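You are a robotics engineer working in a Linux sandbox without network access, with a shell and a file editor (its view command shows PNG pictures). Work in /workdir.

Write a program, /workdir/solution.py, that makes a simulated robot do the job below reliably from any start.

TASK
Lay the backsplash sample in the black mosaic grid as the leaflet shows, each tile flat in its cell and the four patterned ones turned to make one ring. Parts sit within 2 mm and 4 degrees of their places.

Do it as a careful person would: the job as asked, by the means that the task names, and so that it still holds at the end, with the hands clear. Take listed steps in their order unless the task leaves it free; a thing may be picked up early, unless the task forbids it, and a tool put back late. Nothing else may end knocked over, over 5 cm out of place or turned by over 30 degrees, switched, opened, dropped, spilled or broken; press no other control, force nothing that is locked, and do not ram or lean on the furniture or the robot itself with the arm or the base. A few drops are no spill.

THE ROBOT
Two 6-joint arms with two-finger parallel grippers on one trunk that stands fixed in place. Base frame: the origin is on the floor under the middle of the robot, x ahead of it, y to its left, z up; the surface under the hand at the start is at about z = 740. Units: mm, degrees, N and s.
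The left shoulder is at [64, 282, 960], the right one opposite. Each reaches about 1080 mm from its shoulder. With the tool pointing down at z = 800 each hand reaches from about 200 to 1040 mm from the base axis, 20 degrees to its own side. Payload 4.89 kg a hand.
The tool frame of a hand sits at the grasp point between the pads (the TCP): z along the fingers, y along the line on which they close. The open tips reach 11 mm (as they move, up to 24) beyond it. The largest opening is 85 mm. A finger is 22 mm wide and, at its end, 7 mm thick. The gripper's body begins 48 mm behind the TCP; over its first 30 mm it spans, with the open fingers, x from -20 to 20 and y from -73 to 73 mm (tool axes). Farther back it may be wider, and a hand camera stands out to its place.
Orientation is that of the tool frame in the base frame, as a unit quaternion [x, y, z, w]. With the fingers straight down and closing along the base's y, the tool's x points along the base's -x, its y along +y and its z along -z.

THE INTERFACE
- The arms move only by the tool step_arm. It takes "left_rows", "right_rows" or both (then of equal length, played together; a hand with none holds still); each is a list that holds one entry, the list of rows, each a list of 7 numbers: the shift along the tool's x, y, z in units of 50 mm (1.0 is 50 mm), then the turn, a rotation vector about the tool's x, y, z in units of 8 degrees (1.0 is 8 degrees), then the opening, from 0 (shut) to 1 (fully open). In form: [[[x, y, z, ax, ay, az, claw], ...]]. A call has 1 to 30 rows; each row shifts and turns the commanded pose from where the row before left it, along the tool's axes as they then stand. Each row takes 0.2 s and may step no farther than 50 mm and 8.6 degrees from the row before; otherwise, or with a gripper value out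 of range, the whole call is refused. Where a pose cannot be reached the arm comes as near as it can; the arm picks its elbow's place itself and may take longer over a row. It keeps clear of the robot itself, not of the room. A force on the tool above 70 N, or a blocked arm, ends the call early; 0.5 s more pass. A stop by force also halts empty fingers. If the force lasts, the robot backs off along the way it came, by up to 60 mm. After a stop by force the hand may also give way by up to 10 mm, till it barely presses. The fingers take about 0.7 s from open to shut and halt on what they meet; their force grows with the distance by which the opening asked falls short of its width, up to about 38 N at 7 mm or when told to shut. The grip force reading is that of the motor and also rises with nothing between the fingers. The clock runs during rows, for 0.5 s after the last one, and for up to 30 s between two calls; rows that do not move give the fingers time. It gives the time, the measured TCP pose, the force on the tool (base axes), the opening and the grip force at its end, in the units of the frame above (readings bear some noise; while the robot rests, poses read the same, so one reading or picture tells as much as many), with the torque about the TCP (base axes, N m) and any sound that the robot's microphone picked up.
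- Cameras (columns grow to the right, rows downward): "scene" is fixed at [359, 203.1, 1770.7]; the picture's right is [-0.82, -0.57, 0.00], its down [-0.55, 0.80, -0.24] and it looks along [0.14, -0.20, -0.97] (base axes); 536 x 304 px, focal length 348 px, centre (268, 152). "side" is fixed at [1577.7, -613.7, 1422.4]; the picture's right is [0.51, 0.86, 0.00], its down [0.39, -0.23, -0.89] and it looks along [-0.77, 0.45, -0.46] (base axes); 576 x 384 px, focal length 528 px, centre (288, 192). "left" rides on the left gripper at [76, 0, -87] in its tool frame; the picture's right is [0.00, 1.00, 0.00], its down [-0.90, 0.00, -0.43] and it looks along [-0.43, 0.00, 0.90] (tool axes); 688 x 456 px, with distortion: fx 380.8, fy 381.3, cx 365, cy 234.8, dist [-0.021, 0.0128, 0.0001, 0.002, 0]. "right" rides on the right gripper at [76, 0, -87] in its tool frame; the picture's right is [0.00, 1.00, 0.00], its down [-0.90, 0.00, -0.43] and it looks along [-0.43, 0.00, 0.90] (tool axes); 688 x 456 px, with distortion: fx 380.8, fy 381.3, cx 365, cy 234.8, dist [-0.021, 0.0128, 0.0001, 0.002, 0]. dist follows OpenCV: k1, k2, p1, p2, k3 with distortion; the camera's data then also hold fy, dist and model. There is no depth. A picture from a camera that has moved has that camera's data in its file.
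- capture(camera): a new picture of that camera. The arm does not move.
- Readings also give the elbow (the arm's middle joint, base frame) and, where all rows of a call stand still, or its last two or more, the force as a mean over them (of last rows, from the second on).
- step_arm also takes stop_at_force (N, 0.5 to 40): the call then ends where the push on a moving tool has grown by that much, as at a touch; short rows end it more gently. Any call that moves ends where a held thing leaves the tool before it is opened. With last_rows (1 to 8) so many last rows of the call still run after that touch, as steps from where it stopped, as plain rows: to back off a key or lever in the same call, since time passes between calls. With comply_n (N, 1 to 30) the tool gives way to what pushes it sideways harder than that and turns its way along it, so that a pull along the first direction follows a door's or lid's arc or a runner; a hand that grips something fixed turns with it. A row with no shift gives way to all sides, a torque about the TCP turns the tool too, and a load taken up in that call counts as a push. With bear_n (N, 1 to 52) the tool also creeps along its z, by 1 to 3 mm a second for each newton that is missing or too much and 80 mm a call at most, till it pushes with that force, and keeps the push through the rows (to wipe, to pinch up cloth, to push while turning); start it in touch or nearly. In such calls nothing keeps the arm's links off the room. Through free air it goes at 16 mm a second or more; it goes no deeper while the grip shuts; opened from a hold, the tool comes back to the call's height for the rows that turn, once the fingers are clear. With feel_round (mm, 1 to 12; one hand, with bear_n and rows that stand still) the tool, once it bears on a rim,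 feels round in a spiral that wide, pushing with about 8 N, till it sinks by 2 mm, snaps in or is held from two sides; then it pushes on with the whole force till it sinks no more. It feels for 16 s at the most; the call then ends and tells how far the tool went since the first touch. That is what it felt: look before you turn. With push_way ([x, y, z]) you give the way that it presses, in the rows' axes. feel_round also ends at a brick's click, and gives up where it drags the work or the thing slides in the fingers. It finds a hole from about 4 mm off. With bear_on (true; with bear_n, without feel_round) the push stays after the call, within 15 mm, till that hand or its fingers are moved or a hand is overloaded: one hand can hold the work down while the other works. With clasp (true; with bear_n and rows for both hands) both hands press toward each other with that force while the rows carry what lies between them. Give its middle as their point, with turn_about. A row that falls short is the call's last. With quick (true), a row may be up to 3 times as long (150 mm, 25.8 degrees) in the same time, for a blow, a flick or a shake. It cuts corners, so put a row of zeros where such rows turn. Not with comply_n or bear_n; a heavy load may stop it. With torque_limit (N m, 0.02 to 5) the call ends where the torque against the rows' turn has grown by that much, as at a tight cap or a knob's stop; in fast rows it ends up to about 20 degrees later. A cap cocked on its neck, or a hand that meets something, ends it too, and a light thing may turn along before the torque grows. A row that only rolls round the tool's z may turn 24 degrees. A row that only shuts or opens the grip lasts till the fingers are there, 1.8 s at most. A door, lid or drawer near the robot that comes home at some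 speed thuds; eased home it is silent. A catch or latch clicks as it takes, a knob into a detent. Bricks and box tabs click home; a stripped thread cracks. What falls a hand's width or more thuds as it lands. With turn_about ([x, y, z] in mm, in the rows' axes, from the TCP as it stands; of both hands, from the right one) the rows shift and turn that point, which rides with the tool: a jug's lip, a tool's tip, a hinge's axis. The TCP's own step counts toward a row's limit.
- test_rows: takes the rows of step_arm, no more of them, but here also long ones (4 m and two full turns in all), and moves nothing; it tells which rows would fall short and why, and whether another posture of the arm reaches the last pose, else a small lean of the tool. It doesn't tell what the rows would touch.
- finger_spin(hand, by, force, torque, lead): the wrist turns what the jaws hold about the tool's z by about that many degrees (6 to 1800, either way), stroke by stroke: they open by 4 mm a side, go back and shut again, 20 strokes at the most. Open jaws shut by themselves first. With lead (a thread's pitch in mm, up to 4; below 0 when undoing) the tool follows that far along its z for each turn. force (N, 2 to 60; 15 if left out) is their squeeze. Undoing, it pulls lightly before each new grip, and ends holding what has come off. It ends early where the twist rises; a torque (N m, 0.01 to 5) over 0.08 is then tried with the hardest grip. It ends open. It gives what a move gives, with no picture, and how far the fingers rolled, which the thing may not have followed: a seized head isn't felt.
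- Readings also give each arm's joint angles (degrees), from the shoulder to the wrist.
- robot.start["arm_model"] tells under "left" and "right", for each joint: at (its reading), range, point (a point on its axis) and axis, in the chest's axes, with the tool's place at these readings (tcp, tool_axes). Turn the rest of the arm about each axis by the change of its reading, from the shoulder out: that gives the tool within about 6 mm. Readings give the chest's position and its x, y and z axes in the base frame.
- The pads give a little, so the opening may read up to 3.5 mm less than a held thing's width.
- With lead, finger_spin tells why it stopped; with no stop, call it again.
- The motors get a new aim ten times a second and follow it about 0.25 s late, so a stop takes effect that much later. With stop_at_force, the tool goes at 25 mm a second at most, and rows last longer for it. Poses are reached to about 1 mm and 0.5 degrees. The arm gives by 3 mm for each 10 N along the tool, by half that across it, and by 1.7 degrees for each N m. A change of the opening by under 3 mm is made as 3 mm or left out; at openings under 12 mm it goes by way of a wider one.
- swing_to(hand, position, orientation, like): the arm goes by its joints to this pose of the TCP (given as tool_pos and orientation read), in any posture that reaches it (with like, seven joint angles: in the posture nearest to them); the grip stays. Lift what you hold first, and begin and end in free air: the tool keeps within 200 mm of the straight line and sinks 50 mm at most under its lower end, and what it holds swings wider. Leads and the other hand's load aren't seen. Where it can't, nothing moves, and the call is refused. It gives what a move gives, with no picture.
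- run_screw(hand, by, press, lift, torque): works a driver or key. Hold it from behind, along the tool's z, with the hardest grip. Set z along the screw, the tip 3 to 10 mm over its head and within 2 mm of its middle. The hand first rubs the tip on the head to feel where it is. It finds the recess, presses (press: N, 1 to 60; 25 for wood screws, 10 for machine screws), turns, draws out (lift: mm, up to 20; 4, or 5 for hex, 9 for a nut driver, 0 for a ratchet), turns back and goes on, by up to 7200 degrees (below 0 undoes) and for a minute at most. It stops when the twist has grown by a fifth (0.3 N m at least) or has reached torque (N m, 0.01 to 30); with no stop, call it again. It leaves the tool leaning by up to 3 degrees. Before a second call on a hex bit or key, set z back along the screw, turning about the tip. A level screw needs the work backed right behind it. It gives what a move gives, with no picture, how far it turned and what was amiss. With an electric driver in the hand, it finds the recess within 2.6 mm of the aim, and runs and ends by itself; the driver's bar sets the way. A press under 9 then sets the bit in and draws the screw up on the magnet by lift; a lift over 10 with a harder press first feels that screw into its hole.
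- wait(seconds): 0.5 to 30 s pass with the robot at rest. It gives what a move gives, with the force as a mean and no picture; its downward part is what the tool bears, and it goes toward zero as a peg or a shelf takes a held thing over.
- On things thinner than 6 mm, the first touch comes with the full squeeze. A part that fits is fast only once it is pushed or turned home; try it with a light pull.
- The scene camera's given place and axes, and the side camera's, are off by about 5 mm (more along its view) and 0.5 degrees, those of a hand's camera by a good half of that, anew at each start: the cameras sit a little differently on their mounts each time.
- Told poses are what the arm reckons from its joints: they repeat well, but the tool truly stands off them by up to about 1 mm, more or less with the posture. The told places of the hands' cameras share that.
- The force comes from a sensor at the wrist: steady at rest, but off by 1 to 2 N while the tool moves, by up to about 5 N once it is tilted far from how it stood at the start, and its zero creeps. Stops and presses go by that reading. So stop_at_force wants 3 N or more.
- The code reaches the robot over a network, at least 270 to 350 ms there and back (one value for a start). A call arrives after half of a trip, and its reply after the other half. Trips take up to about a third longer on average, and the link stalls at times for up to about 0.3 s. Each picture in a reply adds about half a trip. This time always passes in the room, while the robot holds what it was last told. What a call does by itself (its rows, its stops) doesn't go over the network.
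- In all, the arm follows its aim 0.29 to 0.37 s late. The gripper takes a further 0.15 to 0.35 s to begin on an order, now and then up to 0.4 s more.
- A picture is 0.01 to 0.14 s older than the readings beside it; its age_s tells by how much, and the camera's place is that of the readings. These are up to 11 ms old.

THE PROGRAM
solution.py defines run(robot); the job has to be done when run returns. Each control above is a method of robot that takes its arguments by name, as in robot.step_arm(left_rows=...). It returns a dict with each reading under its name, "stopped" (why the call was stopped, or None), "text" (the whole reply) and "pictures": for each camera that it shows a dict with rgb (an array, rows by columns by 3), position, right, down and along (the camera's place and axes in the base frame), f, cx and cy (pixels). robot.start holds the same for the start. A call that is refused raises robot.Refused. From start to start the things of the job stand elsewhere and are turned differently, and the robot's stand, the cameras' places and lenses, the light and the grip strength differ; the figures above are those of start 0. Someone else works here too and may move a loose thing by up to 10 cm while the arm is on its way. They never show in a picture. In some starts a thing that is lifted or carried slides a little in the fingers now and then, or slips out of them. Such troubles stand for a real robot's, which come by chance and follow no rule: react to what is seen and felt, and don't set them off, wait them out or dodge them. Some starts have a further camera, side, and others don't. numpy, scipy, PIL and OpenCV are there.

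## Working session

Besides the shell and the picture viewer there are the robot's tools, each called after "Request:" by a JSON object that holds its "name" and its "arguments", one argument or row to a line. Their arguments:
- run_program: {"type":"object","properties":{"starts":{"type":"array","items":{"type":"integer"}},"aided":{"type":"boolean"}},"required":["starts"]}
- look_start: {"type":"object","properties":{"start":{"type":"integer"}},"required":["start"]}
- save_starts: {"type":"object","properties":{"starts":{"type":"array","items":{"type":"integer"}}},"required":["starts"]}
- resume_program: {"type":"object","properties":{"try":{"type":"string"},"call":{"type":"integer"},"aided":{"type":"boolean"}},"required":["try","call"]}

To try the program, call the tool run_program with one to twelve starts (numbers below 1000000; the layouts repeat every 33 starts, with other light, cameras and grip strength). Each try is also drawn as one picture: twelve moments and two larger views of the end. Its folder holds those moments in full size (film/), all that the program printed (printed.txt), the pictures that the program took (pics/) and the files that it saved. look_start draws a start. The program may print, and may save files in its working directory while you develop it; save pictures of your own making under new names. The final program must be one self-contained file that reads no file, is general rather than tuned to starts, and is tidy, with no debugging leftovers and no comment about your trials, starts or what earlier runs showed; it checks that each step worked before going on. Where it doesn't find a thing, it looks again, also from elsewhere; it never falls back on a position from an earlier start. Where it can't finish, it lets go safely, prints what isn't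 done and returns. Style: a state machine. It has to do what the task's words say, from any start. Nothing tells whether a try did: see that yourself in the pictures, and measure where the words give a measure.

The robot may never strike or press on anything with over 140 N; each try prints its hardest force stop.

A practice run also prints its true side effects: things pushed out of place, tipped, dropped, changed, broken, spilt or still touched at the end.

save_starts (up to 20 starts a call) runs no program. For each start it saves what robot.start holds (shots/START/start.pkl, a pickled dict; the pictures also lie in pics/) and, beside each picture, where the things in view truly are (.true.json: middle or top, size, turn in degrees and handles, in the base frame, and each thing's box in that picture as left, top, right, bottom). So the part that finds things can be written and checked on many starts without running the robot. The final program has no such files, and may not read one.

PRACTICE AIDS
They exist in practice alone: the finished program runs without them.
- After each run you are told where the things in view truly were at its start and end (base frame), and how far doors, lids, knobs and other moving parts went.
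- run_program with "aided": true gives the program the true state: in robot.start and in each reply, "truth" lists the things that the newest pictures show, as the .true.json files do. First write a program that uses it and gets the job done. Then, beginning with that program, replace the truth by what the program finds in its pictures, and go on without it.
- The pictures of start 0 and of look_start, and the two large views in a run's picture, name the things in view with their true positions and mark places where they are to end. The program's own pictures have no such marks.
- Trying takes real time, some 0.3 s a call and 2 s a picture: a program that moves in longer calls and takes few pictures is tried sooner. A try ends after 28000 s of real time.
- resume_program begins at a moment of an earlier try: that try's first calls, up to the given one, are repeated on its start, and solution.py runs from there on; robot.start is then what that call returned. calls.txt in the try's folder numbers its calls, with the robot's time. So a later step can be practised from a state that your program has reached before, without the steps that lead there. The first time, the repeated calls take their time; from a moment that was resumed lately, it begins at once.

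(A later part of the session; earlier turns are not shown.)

```bash
cd /workdir/dev; cat parts/10_base.py parts/20_view.py
```

```text
"""Lays the backsplash sample in the mosaic grid, in the leaflet's order.

Lengths are in mm and angles in radians. A pose of a tile or of the grid is
[x, y, z, roll, pitch, yaw] of its middle in the base frame.
"""
import itertools
from dataclasses import dataclass, replace
from functools import partial

import cv2
import numpy as np
from scipy import ndimage
from scipy.optimize import linear_sum_assignment
from scipy.spatial import ConvexHull
from scipy.spatial.transform import Rotation

DEG = np.pi / 180
UP = np.array([0.0, 0.0, 1.0])

# ---------------------------------------------------------------- the things

TABLE_Z = 740.0
GRID_SIZE = np.array([236.0, 276.0, 20.0])
GRID_Z = TABLE_Z + GRID_SIZE[2] / 2
GRID_FLOOR = 5.0        # heights over the grid's middle
GRID_RIDGE = 9.0
GRID_PLATE = 2.0
RIB_FOOT = 1.55         # half widths of a rib
RIB_CREST = 0.4


@dataclass(frozen=True)
class Kind:
    name: str
    colour: str
    size: tuple
    rounding: float
    turns: int          # in how many ways it looks the same from above


PATTERNED = Kind("patterned", "white", (48.0, 48.0, 10.0), 1.5, 1)
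WHITE = Kind("long white", "white", (100.0, 48.0, 10.0), 1.5, 2)
GREEN = Kind("green", "green", (48.0, 48.0, 10.0), 1.5, 4)
LINER = Kind("blue liner", "blue", (100.0, 16.0, 16.0), 3.5, 2)
KINDS = (PATTERNED, WHITE, GREEN, LINER)
DOT_RADIUS, ARC_RADIUS, ARC_WIDTH = 13.7, 34.8, 16.4    # the pattern, from its yellow corner

# The leaflet's steps: kind, x, y and yaw in the grid. A patterned tile has its
# yellow corner at its own (-x, -y), so these yaws turn the arcs into one ring.
PLAN = (
    [(PATTERNED, 26 * sx, 26 * sy, q * 90 * DEG)
     for q, (sx, sy) in enumerate([(1, 1), (-1, 1), (-1, -1), (1, -1)])]
    + [(WHITE, 0, 78 * s, 0.0) for s in (1, -1)]
    + [(WHITE, 78 * s, 0, 90 * DEG) for s in (1, -1)]
    + [(GREEN, 78 * sx, 78 * sy, 0.0) for sx in (1, -1) for sy in (1, -1)]
    + [(LINER, 52 * sx, 114 * sy, 0.0) for sx in (1, -1) for sy in (1, -1)]
)

RIBS = (
    [((104 * s, -124), (104 * s, 124)) for s in (1, -1)]
    + [((52 * s, -104), (52 * s, 104)) for s in (1, -1)]
    + [((0, 104 * s), (0, 124 * s)) for s in (1, -1)]
    + [((-104, y * s), (104, y * s)) for y in (52, 104, 124) for s in (1, -1)]
    + [((0, -52), (0, 52)), ((-52, 0), (52, 0))]
)

# ------------------------------------------------------------------ geometry


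def unit(v):
    v = np.asarray(v, float)
    return v / np.maximum(np.linalg.norm(v, axis=-1, keepdims=True), 1e-12)


def wrap(angle, period=2 * np.pi):
    return (angle + period / 2) % period - period / 2


def heading(angle):
    return np.stack([np.cos(angle), np.sin(angle)], -1)


def turned(xy, angle):
    xy = np.asarray(xy, float)
    c, s = np.cos(angle), np.sin(angle)
    return np.stack([c * xy[..., 0] - s * xy[..., 1], s * xy[..., 0] + c * xy[..., 1]], -1)


def frame_of(pose):
    """The 4 x 4 matrix of a pose."""
    frame = np.eye(4)
    frame[:3, :3] = Rotation.from_euler("xyz", pose[3:6]).as_matrix()
    frame[:3, 3] = pose[:3]
    return frame


def pose_of(frame):
    return np.r_[frame[:3, 3], Rotation.from_matrix(frame[:3, :3]).as_euler("xyz")]


def apply(frame, points):
    return points @ frame[:3, :3].T + frame[:3, 3]


def box(frame, size, centre=(0, 0, 0)):
    """A solid that can hide things from a camera."""
    return frame @ frame_of([*centre, 0, 0, 0]), np.asarray(size, float) / 2


def outline(xy, yaw, size, step=4.0):
    """Points round a rectangle."""
    a, b = size[0] / 2, size[1] / 2
    corners = np.array([(a, b), (-a, b), (-a, -b), (a, -b), (a, b)])
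    points = [np.linspace(p, q, int(np.linalg.norm(q - p) / step) + 2)
              for p, q in zip(corners, corners[1:])]
    return np.asarray(xy[:2]) + turned(np.vstack(points), yaw)


def patch(xs, ys, step=2.0):
    """Points that cover a rectangle between these bounds."""
    axes = [np.linspace(a, b, int(abs(b - a) / step) + 2) for a, b in (xs, ys)]
    return np.stack(np.meshgrid(*axes), -1).reshape(-1, 2)


def gap_to(points, pose, size):
    """How far the points lie outside a rectangle (negative inside)."""
    over = np.abs(turned(points - pose[:2], -pose[5])) - np.asarray(size[:2]) / 2
    return np.linalg.norm(np.maximum(over, 0), axis=-1) + np.minimum(over.max(-1), 0)


def rib_distance(xy):
    """How far points of the grid lie from the nearest rib's middle line."""
    return np.min([gap_to(xy - np.add(start, end) / 2, np.zeros(6), np.abs(np.subtract(end, start)))
                   for start, end in RIBS], 0)


def seat_in_grid(cell):
    """The pose, in the grid's frame, of a tile that sits in a cell."""
    kind, x, y, yaw = PLAN[cell]
    return np.array([x, y, GRID_FLOOR + kind.size[2] / 2, 0, 0, yaw])


def misfit(kind, frame, seat):
    """How far a tile's corners are from those of its seat, whichever way round it may lie there."""
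    x, y, _, _, _, yaw = pose_of(np.linalg.inv(seat) @ frame)
    corners = np.array([(1, 1), (1, -1), (-1, 1), (-1, -1)]) * kind.size[:2] / 2
    return np.abs(turned(corners, wrap(yaw, 2 * np.pi / kind.turns)) - corners + (x, y)).max()


def tip_length(width):
    """How far the finger tips reach beyond the TCP at an opening."""
    return np.interp(width, [0, 17, 34, 48, 60, 73, 85], [23.7, 23.8, 22.9, 21.2, 18.7, 15.3, 10.7])


def gripper_boxes(tool, width):
    tip, half = tip_length(width), width / 2
    boxes = []
    for s in (1, -1):
        boxes += [box(tool, (25, 9.5, 42), (0, s * (half + 3.7), tip - 20)),
                  box(tool, (19, 11, 30), (0, s * (half + 10), tip - 32)),
                  box(tool, (32, 30, 30), (0, s * (half + 18), tip - 55)),
                  box(tool, (40, 70, 30), (0, s * (half + 40), -54))]
    return boxes


def robust_solve(residuals, start, mean, sigma, scale, rounds=4):
    """Least squares that disregards outliers, with a prior on every unknown."""
    x = np.array(start, float)
    steps = np.minimum(sigma, 1.0) * 1e-3
    for _ in range(rounds):
        r = residuals(x)
        slopes = np.stack([(residuals(x + d) - r) / s for d, s in zip(np.diag(steps), steps)], 1)
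        weight = 1 / (1 + (r / scale) ** 2) ** 2 / max(scale, 1.0) ** 2
        normal = slopes.T @ (slopes * weight[:, None]) + np.diag(1 / sigma ** 2)
        x -= np.linalg.solve(normal, slopes.T @ (weight * r) + (x - mean) / sigma ** 2)
    return x, np.sqrt(np.diag(np.linalg.inv(normal)))


# -------------------------------------------------------------------- seeing

GLINT = 0.07    # the share of a tile's rounded edge that only mirrors its surroundings


def camera_frame(picture):
    frame = np.eye(4)
    axes = np.array([picture["right"], picture["down"], picture["along"]], float).T
    frame[:3, :3] = Rotation.from_matrix(axes).as_matrix()
    frame[:3, 3] = picture["position"]
    return frame


class View:
    """A picture with its camera; `mount` corrects the camera's told place."""

    def __init__(self, picture, mount=np.zeros(6), tool=None, width=85.0, bench=None):
        self.rgb = np.asarray(picture["rgb"], np.float32)
        self.grey = self.rgb.mean(2)
        self.focal = np.array([picture["f"], picture.get("fy", picture["f"])], float)
        self.centre = np.array([picture["cx"], picture["cy"]], float) - 0.5
        self.dist = np.array(picture.get("dist", np.zeros(5)), float)
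        self.told = camera_frame(picture)
        self.tool, self.bench = tool, bench
        self.blockers = [] if tool is None else gripper_boxes(tool, width)
        self.remount(mount)

    def remount(self, mount):
        self.frame = self.told @ frame_of(mount)

    @property
    def eye(self):
        return self.frame[:3, 3]

    def depth(self, points):
        return (points - self.eye) @ self.frame[:3, 2]

    def project(self, points):
        local = (points - self.eye) @ self.frame[:3, :3]
        z = np.maximum(local[..., 2], 1e-3)
        x, y = np.clip(local[..., 0] / z, -3, 3), np.clip(local[..., 1] / z, -3, 3)
        k1, k2, p1, p2, k3 = self.dist
        r = x * x + y * y
        radial = 1 + r * (k1 + r * (k2 + r * k3))
        bent = np.stack([x * radial + 2 * p1 * x * y + p2 * (r + 2 * x * x),
                         y * radial + 2 * p2 * x * y + p1 * (r + 2 * y * y)], -1)
        return bent * self.focal + self.centre

    def rays(self, pixels):
        """Directions through the pixels, each one mm deep."""
        matrix = np.array([[self.focal[0], 0, self.centre[0]], [0, self.focal[1], self.centre[1]], [0, 0, 1]])
        flat = cv2.undistortPoints(np.asarray(pixels, float).reshape(-1, 1, 2), matrix, self.dist)[:, 0]
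        return np.c_[flat, np.ones(len(flat))] @ self.frame[:3, :3].T

    def sees(self, points, others=(), border=4):
        """Which points lie in the picture and behind none of the solids."""
        pixels = self.project(points)
        limit = np.array(self.grey.shape[::-1]) - 1 - border
        seen = (pixels >= border).all(-1) & (pixels <= limit).all(-1) & (self.depth(points) > 20)
        for frame, half in itertools.chain(self.blockers, others):
            origin = (self.eye - frame[:3, 3]) @ frame[:3, :3]
            way = (points[seen] - self.eye) @ frame[:3, :3] + 1e-9
            a, b = (-half - origin) / way, (half - origin) / way
            enter, leave = np.minimum(a, b).max(-1), np.maximum(a, b).min(-1)
            seen[seen] = (enter > leave) | (enter > 1) | (leave < 0)
        return seen

    def sample(self, image, pixels):
        pixels = np.asarray(pixels, np.float32)
        return cv2.remap(image, pixels[..., 0], pixels[..., 1], cv2.INTER_LINEAR,
                         borderMode=cv2.BORDER_REPLICATE)


@dataclass
class Edges:
    """Points of a body's outline with the lines on which a picture shows them."""
    view: View
    points: np.ndarray
    found: np.ndarray
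    normals: np.ndarray
    sought: int

    def misses(self, frame):
        return ((self.view.project(apply(frame, self.points)) - self.found) * self.normals).sum(-1)


def trace(view, frame, contour, contrast, reach, others):
    """Looks across a predicted outline for the nearest clear edge.

    The contour gives points, tangents and outward directions in the body's
    frame; `contrast` turns colour profiles into edge strengths (1 is clear).
    """
    points, tangents, outward = contour
    seen = view.sees(apply(frame, points), others) & view.sees(apply(frame, points + outward + 0.5 * UP), others)
    points, tangents, outward = points[seen], tangents[seen], outward[seen]
    if len(points) == 0:
        return Edges(view, points, points[:, :2], points[:, :2], 0)
    at = view.project(apply(frame, points))
    along = unit(view.project(apply(frame, points + tangents)) - at)
    normals = along[:, ::-1] * [1, -1]
    normals *= np.sign(((view.project(apply(frame, points + outward)) - at) * normals).sum(-1))[:, None]
    offsets = np.arange(-reach - 1.5, reach + 1.6, 0.5)
    across = at[:, None] + offsets[:, None] * normals[:, None]
    profiles = np.mean([view.sample(view.rgb, across + k * along[:, None]) for k in (-1.5, 0, 1.5)], 0)
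    strength = contrast(profiles[:, :-4], profiles[:, 4:])
    offsets = offsets[2:-2]
    middle = strength[:, 1:-1]
    peaks = (middle >= strength[:, :-2]) & (middle > strength[:, 2:]) & (middle > 1)
    merit = np.where(peaks, np.sqrt(np.abs(middle)) * np.exp(-0.5 * (offsets[1:-1] / reach) ** 2), 0)
    rows, best = np.flatnonzero(merit.max(1) > 0), merit.argmax(1) + 1
    before, top, after = (strength[rows, best[rows] + k] for k in (-1, 0, 1))
    shift = offsets[best[rows]] + 0.25 * (before - after) / (before - 2 * top + after)
    return Edges(view, points[rows], at[rows] + shift[:, None] * normals[rows], normals[rows], len(points))


@dataclass
class Fit:
    frame: np.ndarray
    spread: np.ndarray
    support: int        # outline points that the pictures bear out
    share: float        # of those in sight
    edges: list

    @property
    def pose(self):
        return pose_of(self.frame)


def fit_outline(views, contour_for, contrast, guess, sigma, slack, others=()):
    """Moves a body from a guessed frame, by about `slack` mm at most, till its outline meets the pictures'."""
    sigma, shift = np.array(sigma, float), np.zeros(6)

    def misses(x):
        return np.concatenate([e.misses(guess @ frame_of(x)) for e in edges])

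    for share in (1, 0.6, 0.35, 0, 0):
        frame, edges, scale = guess @ frame_of(shift), [], 0
        for view in views:
            eye = (view.eye - frame[:3, 3]) @ frame[:3, :3]
            reach = max(2.0, round(share * slack * view.focal[0] / np.linalg.norm(eye)))
            edges.append(trace(view, frame, contour_for(eye), contrast, reach, others))
            scale = max(scale, reach * 0.5)
        if sum(len(e.points) for e in edges) < 8:
            return Fit(guess, sigma, 0, 0.0, [])
        shift, spread = robust_solve(misses, shift, np.zeros(6), sigma, scale, rounds=3)
    support = int((np.abs(misses(shift)) < 1.0).sum())
    return Fit(guess @ frame_of(shift), spread, support, support / sum(e.sought for e in edges), edges)


def joined(contours):
    return tuple(np.vstack(parts) for parts in zip(*contours))


def line_contour(start, end, count, trim, side, profile, eye):
    """One side of a long straight body: of its cross-section's corners, given
    as (outward, up), the one that stands out farthest as seen from the eye."""
    start, end = np.array([*start, 0.0]), np.array([*end, 0.0])
    tangent, length = unit(end - start), np.linalg.norm(end - start)
    outward = side * np.array([tangent[1], -tangent[0], 0])
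    eye_out, eye_up = (eye - start) @ outward, eye[2]
    out, up = max(profile, key=lambda c: (c[0] - eye_out) / (eye_up - c[1]))
    points = start + np.linspace(trim, length - trim, count)[:, None] * tangent + out * outward + up * UP
    return points, np.tile(tangent, (count, 1)), np.tile(outward, (count, 1))


def rim_contour(size, count, trim, profile, eye):
    """The four sides of a rectangular body."""
    a, b = size[0] / 2, size[1] / 2
    corners = [(a, b), (-a, b), (-a, -b), (a, -b), (a, b)]
    return joined(line_contour(start, end, count, trim, 1, profile, eye) for start, end in zip(corners, corners[1:]))


def tile_contour(kind, eye):
    r, c = kind.rounding, kind.size[2] / 2
    profile = [(r * (np.cos(t) - 1 - GLINT), s * (c - r + r * np.sin(t)))
               for s in (1, -1) for t in np.linspace(0, np.pi / 2, 7)]
    return rim_contour(kind.size, 8 if kind is LINER else 18, r + 1.5, profile, eye)


def grid_contour(filled, eye):
    """The grid's rim and its ribs; in filled cells, the upper edges of the tiles in place of the ribs."""
    profile = [(RIB_FOOT, GRID_FLOOR), (RIB_CREST, GRID_RIDGE)]
    ribs = joined(line_contour(start, end, int(np.hypot(*np.subtract(end, start)) / 5) - 1, 5.0, side, profile, eye)
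                  for start, end in RIBS for side in (1, -1))
    parts = [rim_contour(GRID_SIZE, 62, 5.0, [(0, -GRID_SIZE[2] / 2), (0, GRID_PLATE)], eye)]
    for cell in filled:
        kind, pose = PLAN[cell][0], seat_in_grid(cell)
        bare = gap_to(ribs[0][:, :2] + 2 * ribs[2][:, :2], pose, kind.size) > 1
        ribs = tuple(part[bare] for part in ribs)
        frame = frame_of(pose)
        points, tangents, outward = tile_contour(kind, (eye - pose[:3]) @ frame[:3, :3])
        upper = np.flatnonzero(points[:, 2] > 0)[::1 if kind is LINER else 2]
        parts.append((apply(frame, points[upper]), tangents[upper] @ frame[:3, :3].T, -outward[upper] @ frame[:3, :3].T))
    return joined([ribs, *parts])


def dark_to_light(inner, outer):
    inner, outer = inner.mean(-1), outer.mean(-1)
    return (outer - inner) / 7.0 * (outer > 1.15 * inner)
```

```bash
cd /workdir/dev; cat parts/30_find.py parts/40_room.py
```

```text
def colour_change(inner, outer):
    level = (inner + outer).mean(1, keepdims=True) / 2 + 10
    change = (outer - inner) / level
    light = change.mean(-1)
    tint = np.linalg.norm(change - light[..., None], axis=-1)
    return np.hypot(light / 0.12, tint / 0.05)


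def blueness(rgb):
    rest = rgb[..., :2].max(-1)
    return np.tanh(10 * (rgb[..., 2] - rest) / (rgb[..., 2] + rest + 20))


def blue_to_other(inner, outer):
    """An edge where blue ends or, as at the pale far end of a liner, fades in a sharp step."""
    drop = blueness(inner) - blueness(outer)
    step = 1.6 * np.tanh(colour_change(inner, outer) / 3) * ramp(blueness(inner), -0.1, 0.1) * ramp(drop, 0.1, 0.2)
    return np.maximum(drop / 0.45, step)


def colour_ends(kind, inner, outer):
    """An edge only where a tile's own colour gives way to the grid's greys."""
    level = (inner + outer).mean((1, 2))[:, None] / 2 + 10
    if kind.colour == "white":
        drop = (inner - outer).mean(-1)
        if kind is PATTERNED:
            drop += np.ptp(inner, axis=-1) - np.ptp(outer, axis=-1)
        return drop / level / 0.12
    tint = (-0.5, 1, -0.5) if kind is GREEN else (-0.5, -0.5, 1)
    return (inner - outer) @ tint / level / 0.06 * ramp(outer @ tint / (outer.mean(-1) + 10), 0.45, 0.2)


def fit_tile(views, kind, guess, sigma, slack, others=(), contrast=None):
    contrast = contrast or (blue_to_other if kind is LINER else colour_change)
    return fit_outline(views, partial(tile_contour, kind), contrast, guess, sigma, slack, others)


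def best_fit(fits, enough=0.9):
    """The first of the fits that no later one clearly betters."""
    best = None
    for fit in fits:
        if best is None or fit.share > best.share + 0.04:
            best = fit
        if best.share > enough:
            break
    return best


def fit_grid(views, pose, slack, others=(), loose=1.0, filled=()):
    sigma = [slack, slack, 0.4 * loose, 0.15 * DEG * loose, 0.15 * DEG * loose, slack / 150]
    level = frame_of([pose[0], pose[1], GRID_Z, 0, 0, pose[5]])
    return fit_outline(views, partial(grid_contour, filled), dark_to_light, level, sigma, slack, others)


def solve_mount(fits):
    """The error of a hand camera's told place, from its pictures of one unmoved grid."""
    edges = [fit.edges[0] for fit in fits]
    x, y, _, _, _, yaw = fits[0].pose

    def misses(unknowns):
        for e in edges:
            e.view.remount(unknowns[:6])
        return np.concatenate([e.misses(frame_of(unknowns[6:])) for e in edges])

    mean = np.r_[np.zeros(6), x, y, GRID_Z, 0, 0, yaw]
    sigma = np.array([0.6, 0.6, 0.8, 0.002, 0.002, 0.002, 10, 10, 0.02, 1e-4, 1e-4, 0.1])
    solution = robust_solve(misses, mean, mean, sigma, 6.0)[0]
    solution = robust_solve(misses, solution, mean, sigma, 1.5, rounds=6)[0]
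    return solution[:6], solution[6:], np.median(np.abs(misses(solution)))


def bench_colour(view, grid):
    """The colour of the bench round the grid in this picture, if enough of it shows."""
    ring = np.vstack([outline(grid, grid[5], GRID_SIZE[:2] + more) for more in (40, 80, 120)])
    ring = np.c_[ring, np.full(len(ring), TABLE_Z)]
    ring = ring[view.sees(ring)]
    if len(ring) < 300:
        return None
    colours = view.sample(view.rgb, view.project(ring)[None])[0]
    tan = colours[:, 2] < 0.8 * colours[:, 0]
    return np.median(colours[tan], 0) if tan.mean() > 0.4 else None


def ramp(values, zero, one):
    return np.clip((values - zero) / (one - zero), 0, 1).astype(np.float32)


def shades_of(rgb, bench):
    """How much each spot looks like each colour, judged against the bench's."""
    logs = np.log(rgb + 8) - np.log(bench + 8)
    greener, bluer = logs[..., 1] - logs[..., 0] - 0.14, logs[..., 2] - logs[..., 0] - 0.39
    light = logs.mean(-1)
    return {
        "white": ramp(np.hypot(2 * greener, bluer), 0.3, 0.15) * ramp(light, 0.05, 0.25),
        "green": ramp(np.minimum(greener - 0.55 * bluer, greener), 0.04, 0.16) * ramp(light, -1.0, -0.7),
        "blue": ramp(np.minimum(bluer - greener, bluer), 0.05, 0.22) * ramp(light, -1.2, -0.9),
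        "yellow": ramp(bluer, -0.55, -0.9),
        "bench": ramp(np.hypot(2 * (greener + 0.14), bluer + 0.39), 0.26, 0.14) * ramp(light, -0.9, -0.6),
    }


class Chart:
    """A picture redrawn as seen from straight above, true for things at height z."""

    def __init__(self, view, z, low, high, pitch, hidden=None, reach=1500.0):
        self.pitch, self.low = pitch, np.asarray(low, float)
        axes = [np.arange(a, b, pitch) for a, b in zip(low, high)]
        self.xy = np.stack(np.meshgrid(*axes, indexing="ij"), -1)
        points = np.dstack([self.xy, np.full(self.xy.shape[:2], z)])
        self.seen = view.sees(points, border=2) & (np.linalg.norm(points - view.eye, axis=-1) < reach)
        if hidden:
            self.seen &= ~hidden(view.eye, points)
        blur = max(0.5, 0.35 * pitch * view.focal[0] / (view.eye[2] - z))
        self.rgb = view.sample(cv2.GaussianBlur(view.rgb, (0, 0), blur), view.project(points))

    def shades(self, bench):
        """The colours of the spots; those of tiles are judged by the light that falls on the bench near them."""
        bare = shades_of(self.rgb, bench)["bench"] * self.seen
        light = (np.log(self.rgb + 8) - np.log(bench + 8)).mean(-1)
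        lit, weight = (cv2.GaussianBlur(layer, (0, 0), 60 / self.pitch) for layer in (light * bare, bare))
        shades = shades_of(self.rgb, (bench + 8) * np.exp(lit / (weight + 0.01))[..., None] - 8)
        return {**{name: shade * self.seen for name, shade in shades.items()}, "bench": bare}

    def at(self, layer, xy):
        """A layer's values at these places; 0 off the chart."""
        cells = (np.asarray(xy) - self.low) / self.pitch
        return ndimage.map_coordinates(layer.astype(np.float32), np.moveaxis(cells, -1, 0), order=1)

    def match(self, layers, stencil, radius, period, step):
        """For each spot, the best score of a stencil laid on it, and its yaw."""
        half = np.arange(-int(radius / self.pitch), int(radius / self.pitch) + 1) * self.pitch
        around = np.stack(np.meshgrid(half, half, indexing="ij"), -1)
        yaws = np.arange(0, period, step)
        scores = np.array([sum(cv2.filter2D(layers[name], -1, weights.astype(np.float32),
                                            borderType=cv2.BORDER_CONSTANT)
                               for name, weights in stencil(turned(around, -yaw)).items()) for yaw in yaws])
        return scores.max(0), yaws[scores.argmax(0)]


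def evenly(weights):
    return weights / weights.sum()


def grid_stencil(xy):
    inside = -gap_to(xy, np.zeros(6), GRID_SIZE)
    rib = rib_distance(xy)
    frame = (inside > 2) & (inside < 14)
    lines = ramp(rib, 5, 1) * (inside > 18)
    light = ((rib > 7) & (inside > 18), (inside < -4) & (inside > -16))
    return {"light": (evenly(light[0]) + evenly(light[1]) - evenly(frame) - evenly(lines)) / 2}


def find_grid(view, low, high):
    """The most grid-like place in a picture: its score and pose."""
    chart = Chart(view, GRID_Z + GRID_FLOOR, low, high, 4.0)
    logs = np.log(chart.rgb.mean(-1) + 8)
    seen = chart.seen.astype(np.float32)
    around = cv2.GaussianBlur(logs * seen, (0, 0), 3) / (cv2.GaussianBlur(seen, (0, 0), 3) + 1e-3)
    light = np.clip((logs - around) / 0.15, -1, 1) * seen
    scores, yaws = chart.match({"light": light}, grid_stencil, 204, np.pi, 2.5 * DEG)
    best = np.unravel_index(scores.argmax(), scores.shape)
    return scores[best], np.array([*chart.xy[best], GRID_Z, 0, 0, yaws[best]])


def tile_stencil(kind, xy):
    gap = gap_to(xy, np.zeros(6), kind.size)
    inside = ramp(gap, 1, -4)
    wide = 4.0 if kind is LINER else 0.0
    rim = evenly(ramp(gap - wide, 0, 5) * ramp(gap - wide, 11, 8))
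    if kind is not PATTERNED:
        return {kind.colour: evenly(inside) - rim}
    radius = np.linalg.norm(xy + np.array(kind.size[:2]) / 2, axis=-1)
    arc = np.abs(radius - ARC_RADIUS) - ARC_WIDTH / 2
    white = evenly(inside * ramp(np.minimum(arc, radius - DOT_RADIUS), -1, 2))
    blue, yellow = evenly(inside * ramp(arc, 1, -2)), evenly(inside * ramp(radius - DOT_RADIUS, 1, -2))
    return {"white": 0.45 * white - 0.2 * blue - 0.3 * rim, "blue": 0.45 * blue - 0.3 * white - 0.3 * rim,
            "yellow": 0.2 * yellow}


def lying(kind, xy, yaw):
    """The pose of a tile that lies on the bench."""
    return np.array([xy[0], xy[1], TABLE_Z + kind.size[2] / 2, 0, 0, yaw])


def spot_tiles(chart, shades, kinds=KINDS, least=0.55):
    """Rough places of the tiles in a chart, the clearest first: score, kind and pose."""
    found = []
    for kind in kinds:
        scores, yaws = chart.match(shades, partial(tile_stencil, kind), np.hypot(*kind.size[:2]) / 2 + 12,
                                   2 * np.pi / kind.turns, (5 if kind.size[0] > 60 else 7.5) * DEG)
        peaks = (scores > least) & (scores == ndimage.maximum_filter(scores, int(30 / chart.pitch)))
        found += [(score, kind, lying(kind, xy, yaw))
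                  for score, xy, yaw in zip(scores[peaks], chart.xy[peaks], yaws[peaks])]
    kept = []
    for score, kind, pose in sorted(found, key=lambda f: -f[0]):
        core = outline(pose, pose[5], np.array(kind.size[:2]) / 2)
        if all(gap_to(core, other, k.size).min() > 0 for _, k, other in kept):
            kept.append((score, kind, pose))
    return kept


# ------------------------------------------------------------------ the room

AREA_LOW, AREA_HIGH = np.array([170.0, -700.0]), np.array([1370.0, 700.0])


def stereo_points(first, *others):
    """Points of whatever shows edges in neighbouring pictures, by a sweep in depth."""
    height, width = first.grey.shape
    pixels = np.stack(np.meshgrid(np.arange(width), np.arange(height)), -1).astype(float)
    rays = first.rays(pixels.reshape(-1, 2)).reshape(height, width, 3)
    free = first.sees(first.eye + 300 * rays, border=6)

    def detail(view):
        smooth = cv2.GaussianBlur(view.grey, (0, 0), 0.8)
        return np.log(smooth + 20) - cv2.GaussianBlur(np.log(smooth + 20), (0, 0), 3.0)

    def window(image):
        return cv2.blur(image, (9, 9))

    own = detail(first)
    power = window(own * own)
    theirs = [np.dstack([detail(view), free]).astype(np.float32) for view in others]
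    nearness = np.linspace(1 / 170, 1 / 3000, 200)
    coarse = rays[::4, ::4]
    spots = (pixels / 4).astype(np.float32)
    rows, cols = np.nonzero(free & (power > 0.025 ** 2))
    scores = np.empty((len(nearness), len(rows)), np.float16)
    for k, near in enumerate(nearness):
        score = np.ones_like(own)
        for view, image in zip(others, theirs):
            where = first.sample(view.project(first.eye + coarse / near).astype(np.float32), spots)
            other, seen = cv2.split(cv2.remap(image, where, None, cv2.INTER_LINEAR))
            match = 2 * window(own * other) / (power + window(other * other) + 1e-5)
            score = np.minimum(score, np.where(seen > 0.99, match, 0.8))
        scores[k] = score[rows, cols]
    highest, best, rival = np.full(len(rows), -1.0), np.zeros(len(rows), int), np.full(len(rows), -1.0)
    for k, score in enumerate(scores):
        best, highest = np.where(score > highest, k, best), np.maximum(score, highest)
    best = np.clip(best, 1, len(nearness) - 2)
    for k, score in enumerate(scores):
        rival = np.where(np.abs(best - k) > 4, np.maximum(rival, score), rival)
    before, top, after = (scores[best + k, np.arange(len(best))].astype(float) for k in (-1, 0, 1))
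    step = best + np.clip(0.5 * (before - after) / np.minimum(before - 2 * top + after, -1e-3), -0.5, 0.5)
    near = np.interp(step, np.arange(len(nearness)), nearness)
    return (first.eye + rays[rows, cols] / near[:, None])[(highest > 0.62) & (rival < highest - 0.04)]


def before_plain_bench(view, points):
    """Which points would stand where a picture shows nothing but bench."""
    logs = np.log(cv2.GaussianBlur(view.rgb, (0, 0), 1.0) + 8) - np.log(view.bench + 8)
    tan = np.hypot(2 * (logs[..., 1] - logs[..., 0]), logs[..., 2] - logs[..., 0]) < 0.16
    plain = ndimage.binary_erosion(tan & (logs.mean(-1) > -0.7), np.ones((7, 7)))
    found = view.sees(points)
    found[found] = plain[tuple(np.round(view.project(points[found])).astype(int).T[::-1])]
    return found


def trusted_points(clouds, views):
    """The stations' points that no picture belies and that are dense or seen from two stations."""
    low, high = np.r_[AREA_LOW, TABLE_Z + 26], np.r_[AREA_HIGH, TABLE_Z + 386]
    clouds = [cloud[((cloud > low) & (cloud < high)).all(1)] for cloud in clouds]
    for view in views:
        clouds = [cloud[~before_plain_bench(view, cloud)] for cloud in clouds]
    counts = np.array([np.histogramdd(cloud, np.round((high - low) / 10).astype(int), list(zip(low, high)))[0]
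                       for cloud in clouds])

    def within(size):
        return ndimage.uniform_filter(counts, (1, size, size, size), mode="constant") * size ** 3

    trusted = ((within(3) > 5.5).sum(0) >= 2) | (within(5).max(0) > 320)
    points = np.vstack(clouds)
    return points[trusted[tuple(((points - low) / 10).astype(int).T)]]


def bench_sides(charts, things):
    """The long straight edges beyond all these points that charts of the bench agree on: normals and offsets."""
    slopes, count = 0, 0
    for chart in charts:
        logs = np.log(cv2.GaussianBlur(chart.rgb, (0, 0), 0.6) + 8)
        seen = ndimage.binary_erosion(chart.seen, iterations=2)[..., None, None]
        slopes += seen * np.stack(np.gradient(2 * logs - 1.5 * logs.mean(-1, keepdims=True), axis=(0, 1)), -1)
        count += seen
    slopes /= np.maximum(count, 1)
    steep = np.linalg.norm(slopes, axis=(2, 3)) > 0.02
    xy, slopes, lines = charts[0].xy[steep], slopes[steep], []
    for normal in heading(np.arange(0, 360, 0.5) * DEG):
        across, along = (np.linalg.norm(slopes @ way, axis=1) for way in (normal, turned(normal, 90 * DEG)))
        start = (things @ normal).max() - 10
        votes = np.histogram(xy @ normal, start + np.arange(0, 400, 2.0),
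                             weights=np.tanh(across / 0.1) * (across > 2.5 * along))[0]
        lengths = ndimage.gaussian_filter1d(votes, 1.5) * charts[0].pitch ** 2 / 2
        lines.append((lengths.max(), normal, start + 2 * lengths.argmax() + 1))
    sides = []
    for length, normal, offset in sorted(lines, key=lambda line: -line[0]):
        if length > 400 and all(normal @ other < 0.5 for other, _ in sides):
            sides.append((normal, offset))
    return sides


class Room:
    """What stands on and about the bench, as a map of heights."""

    PITCH, LAYER = 5.0, 10.0

    def __init__(self, points, grid, tiles=()):
        points = points[gap_to(points[:, :2], grid, GRID_SIZE) > np.where(points[:, 2] < TABLE_Z + 55, 12, 4)]
        for pose, size in tiles:
            points = points[(gap_to(points[:, :2], pose, size) > 12) | (points[:, 2] > TABLE_Z + 55)]
        axes = [np.arange(a, b, self.PITCH) for a, b in zip(AREA_LOW, AREA_HIGH + 1)]
        self.xy = np.stack(np.meshgrid(*axes, indexing="ij"), -1)
        top = np.zeros(self.xy.shape[:2])
        np.maximum.at(top, self.index(points), points[:, 2])
        top = ndimage.grey_closing(top, 7)
        top = np.minimum(top, ndimage.rank_filter(top, -16, 11) + 10)
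        parts = ndimage.label(ndimage.binary_opening(top > 0, np.ones((3, 3))))[0]
        large = (parts > 0) & (np.bincount(parts.ravel())[parts] >= 20)
        self.top = top * ndimage.binary_dilation(large, np.ones((3, 3)))
        heights = self.LAYER * np.arange(56, dtype=np.float32)
        free = (self.top + self.LAYER / 2 < TABLE_Z + heights[:, None, None]).astype(np.uint8)
        level = np.array([cv2.distanceTransform(layer, cv2.DIST_L2, cv2.DIST_MASK_PRECISE) for layer in free])
        level = np.minimum(level, 400) * self.PITCH
        self.distance = np.dstack([np.hypot(level[:k + 1], z - heights[:k + 1, None, None]).min(0)
                                   for k, z in enumerate(heights)])
        self.inland = self.usable = self.firm = np.zeros_like(top)

    def index(self, points):
        cells = np.round((points[..., :2] - AREA_LOW) / self.PITCH).astype(int)
        return tuple(np.moveaxis(np.clip(cells, 0, np.array(self.xy.shape[:2]) - 1), -1, 0))

    def room_round(self, points):
        """How far the points are from anything that stands there."""
        cells = (points - np.r_[AREA_LOW, TABLE_Z]) / (self.PITCH, self.PITCH, self.LAYER)
        return ndimage.map_coordinates(self.distance, np.moveaxis(cells, -1, 0), order=1, mode="nearest")

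    def hidden(self, eye, points):
        """Which points have something standing between them and the eye."""
        top, hidden = ndimage.grey_dilation(self.top, 3), False
        for z in np.arange(TABLE_Z + 55, min(top.max(), eye[2]), 12):
            share = (z - points[..., 2:]) / (eye[2] - points[..., 2:])
            hidden = hidden | (top[self.index(points + share * (eye - points))] >= z)
        return hidden | np.zeros(points.shape[:-1], bool)

    def map_bench(self, views, things):
        """Notes how far each spot lies inside the bench's top and inside the part in use, and which spots
        surely belong to it although the floor may have the same colour."""
        charts = [Chart(view, TABLE_Z, AREA_LOW, AREA_HIGH + 1, self.PITCH, self.hidden) for view in views]
        votes = sum(chart.shades(view.bench)["bench"] for chart, view in zip(charts, views))
        bench = votes > 0.5 * sum(chart.seen.astype(int) for chart in charts)
        for pose, size in things:
            bench |= gap_to(self.xy, pose, size) < 3
        bench = ndimage.binary_closing(ndimage.binary_opening(bench), iterations=4) & (self.top == 0)
        parts = ndimage.label(bench)[0]
        bench = parts == parts[self.index(things[0][0])]
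        rims = np.vstack([outline(pose, pose[5], size) for pose, size in things])
        hull = ConvexHull(rims).equations
        in_use = (self.xy @ hull[:, :2].T + hull[:, 2]).max(-1) < 12
        self.firm = np.all([bench, *(self.xy @ normal < offset for normal, offset in bench_sides(charts, rims))], 0)
        self.inland = ndimage.distance_transform_edt(bench) * self.PITCH
        self.usable = ndimage.distance_transform_edt(bench & in_use) * self.PITCH
```

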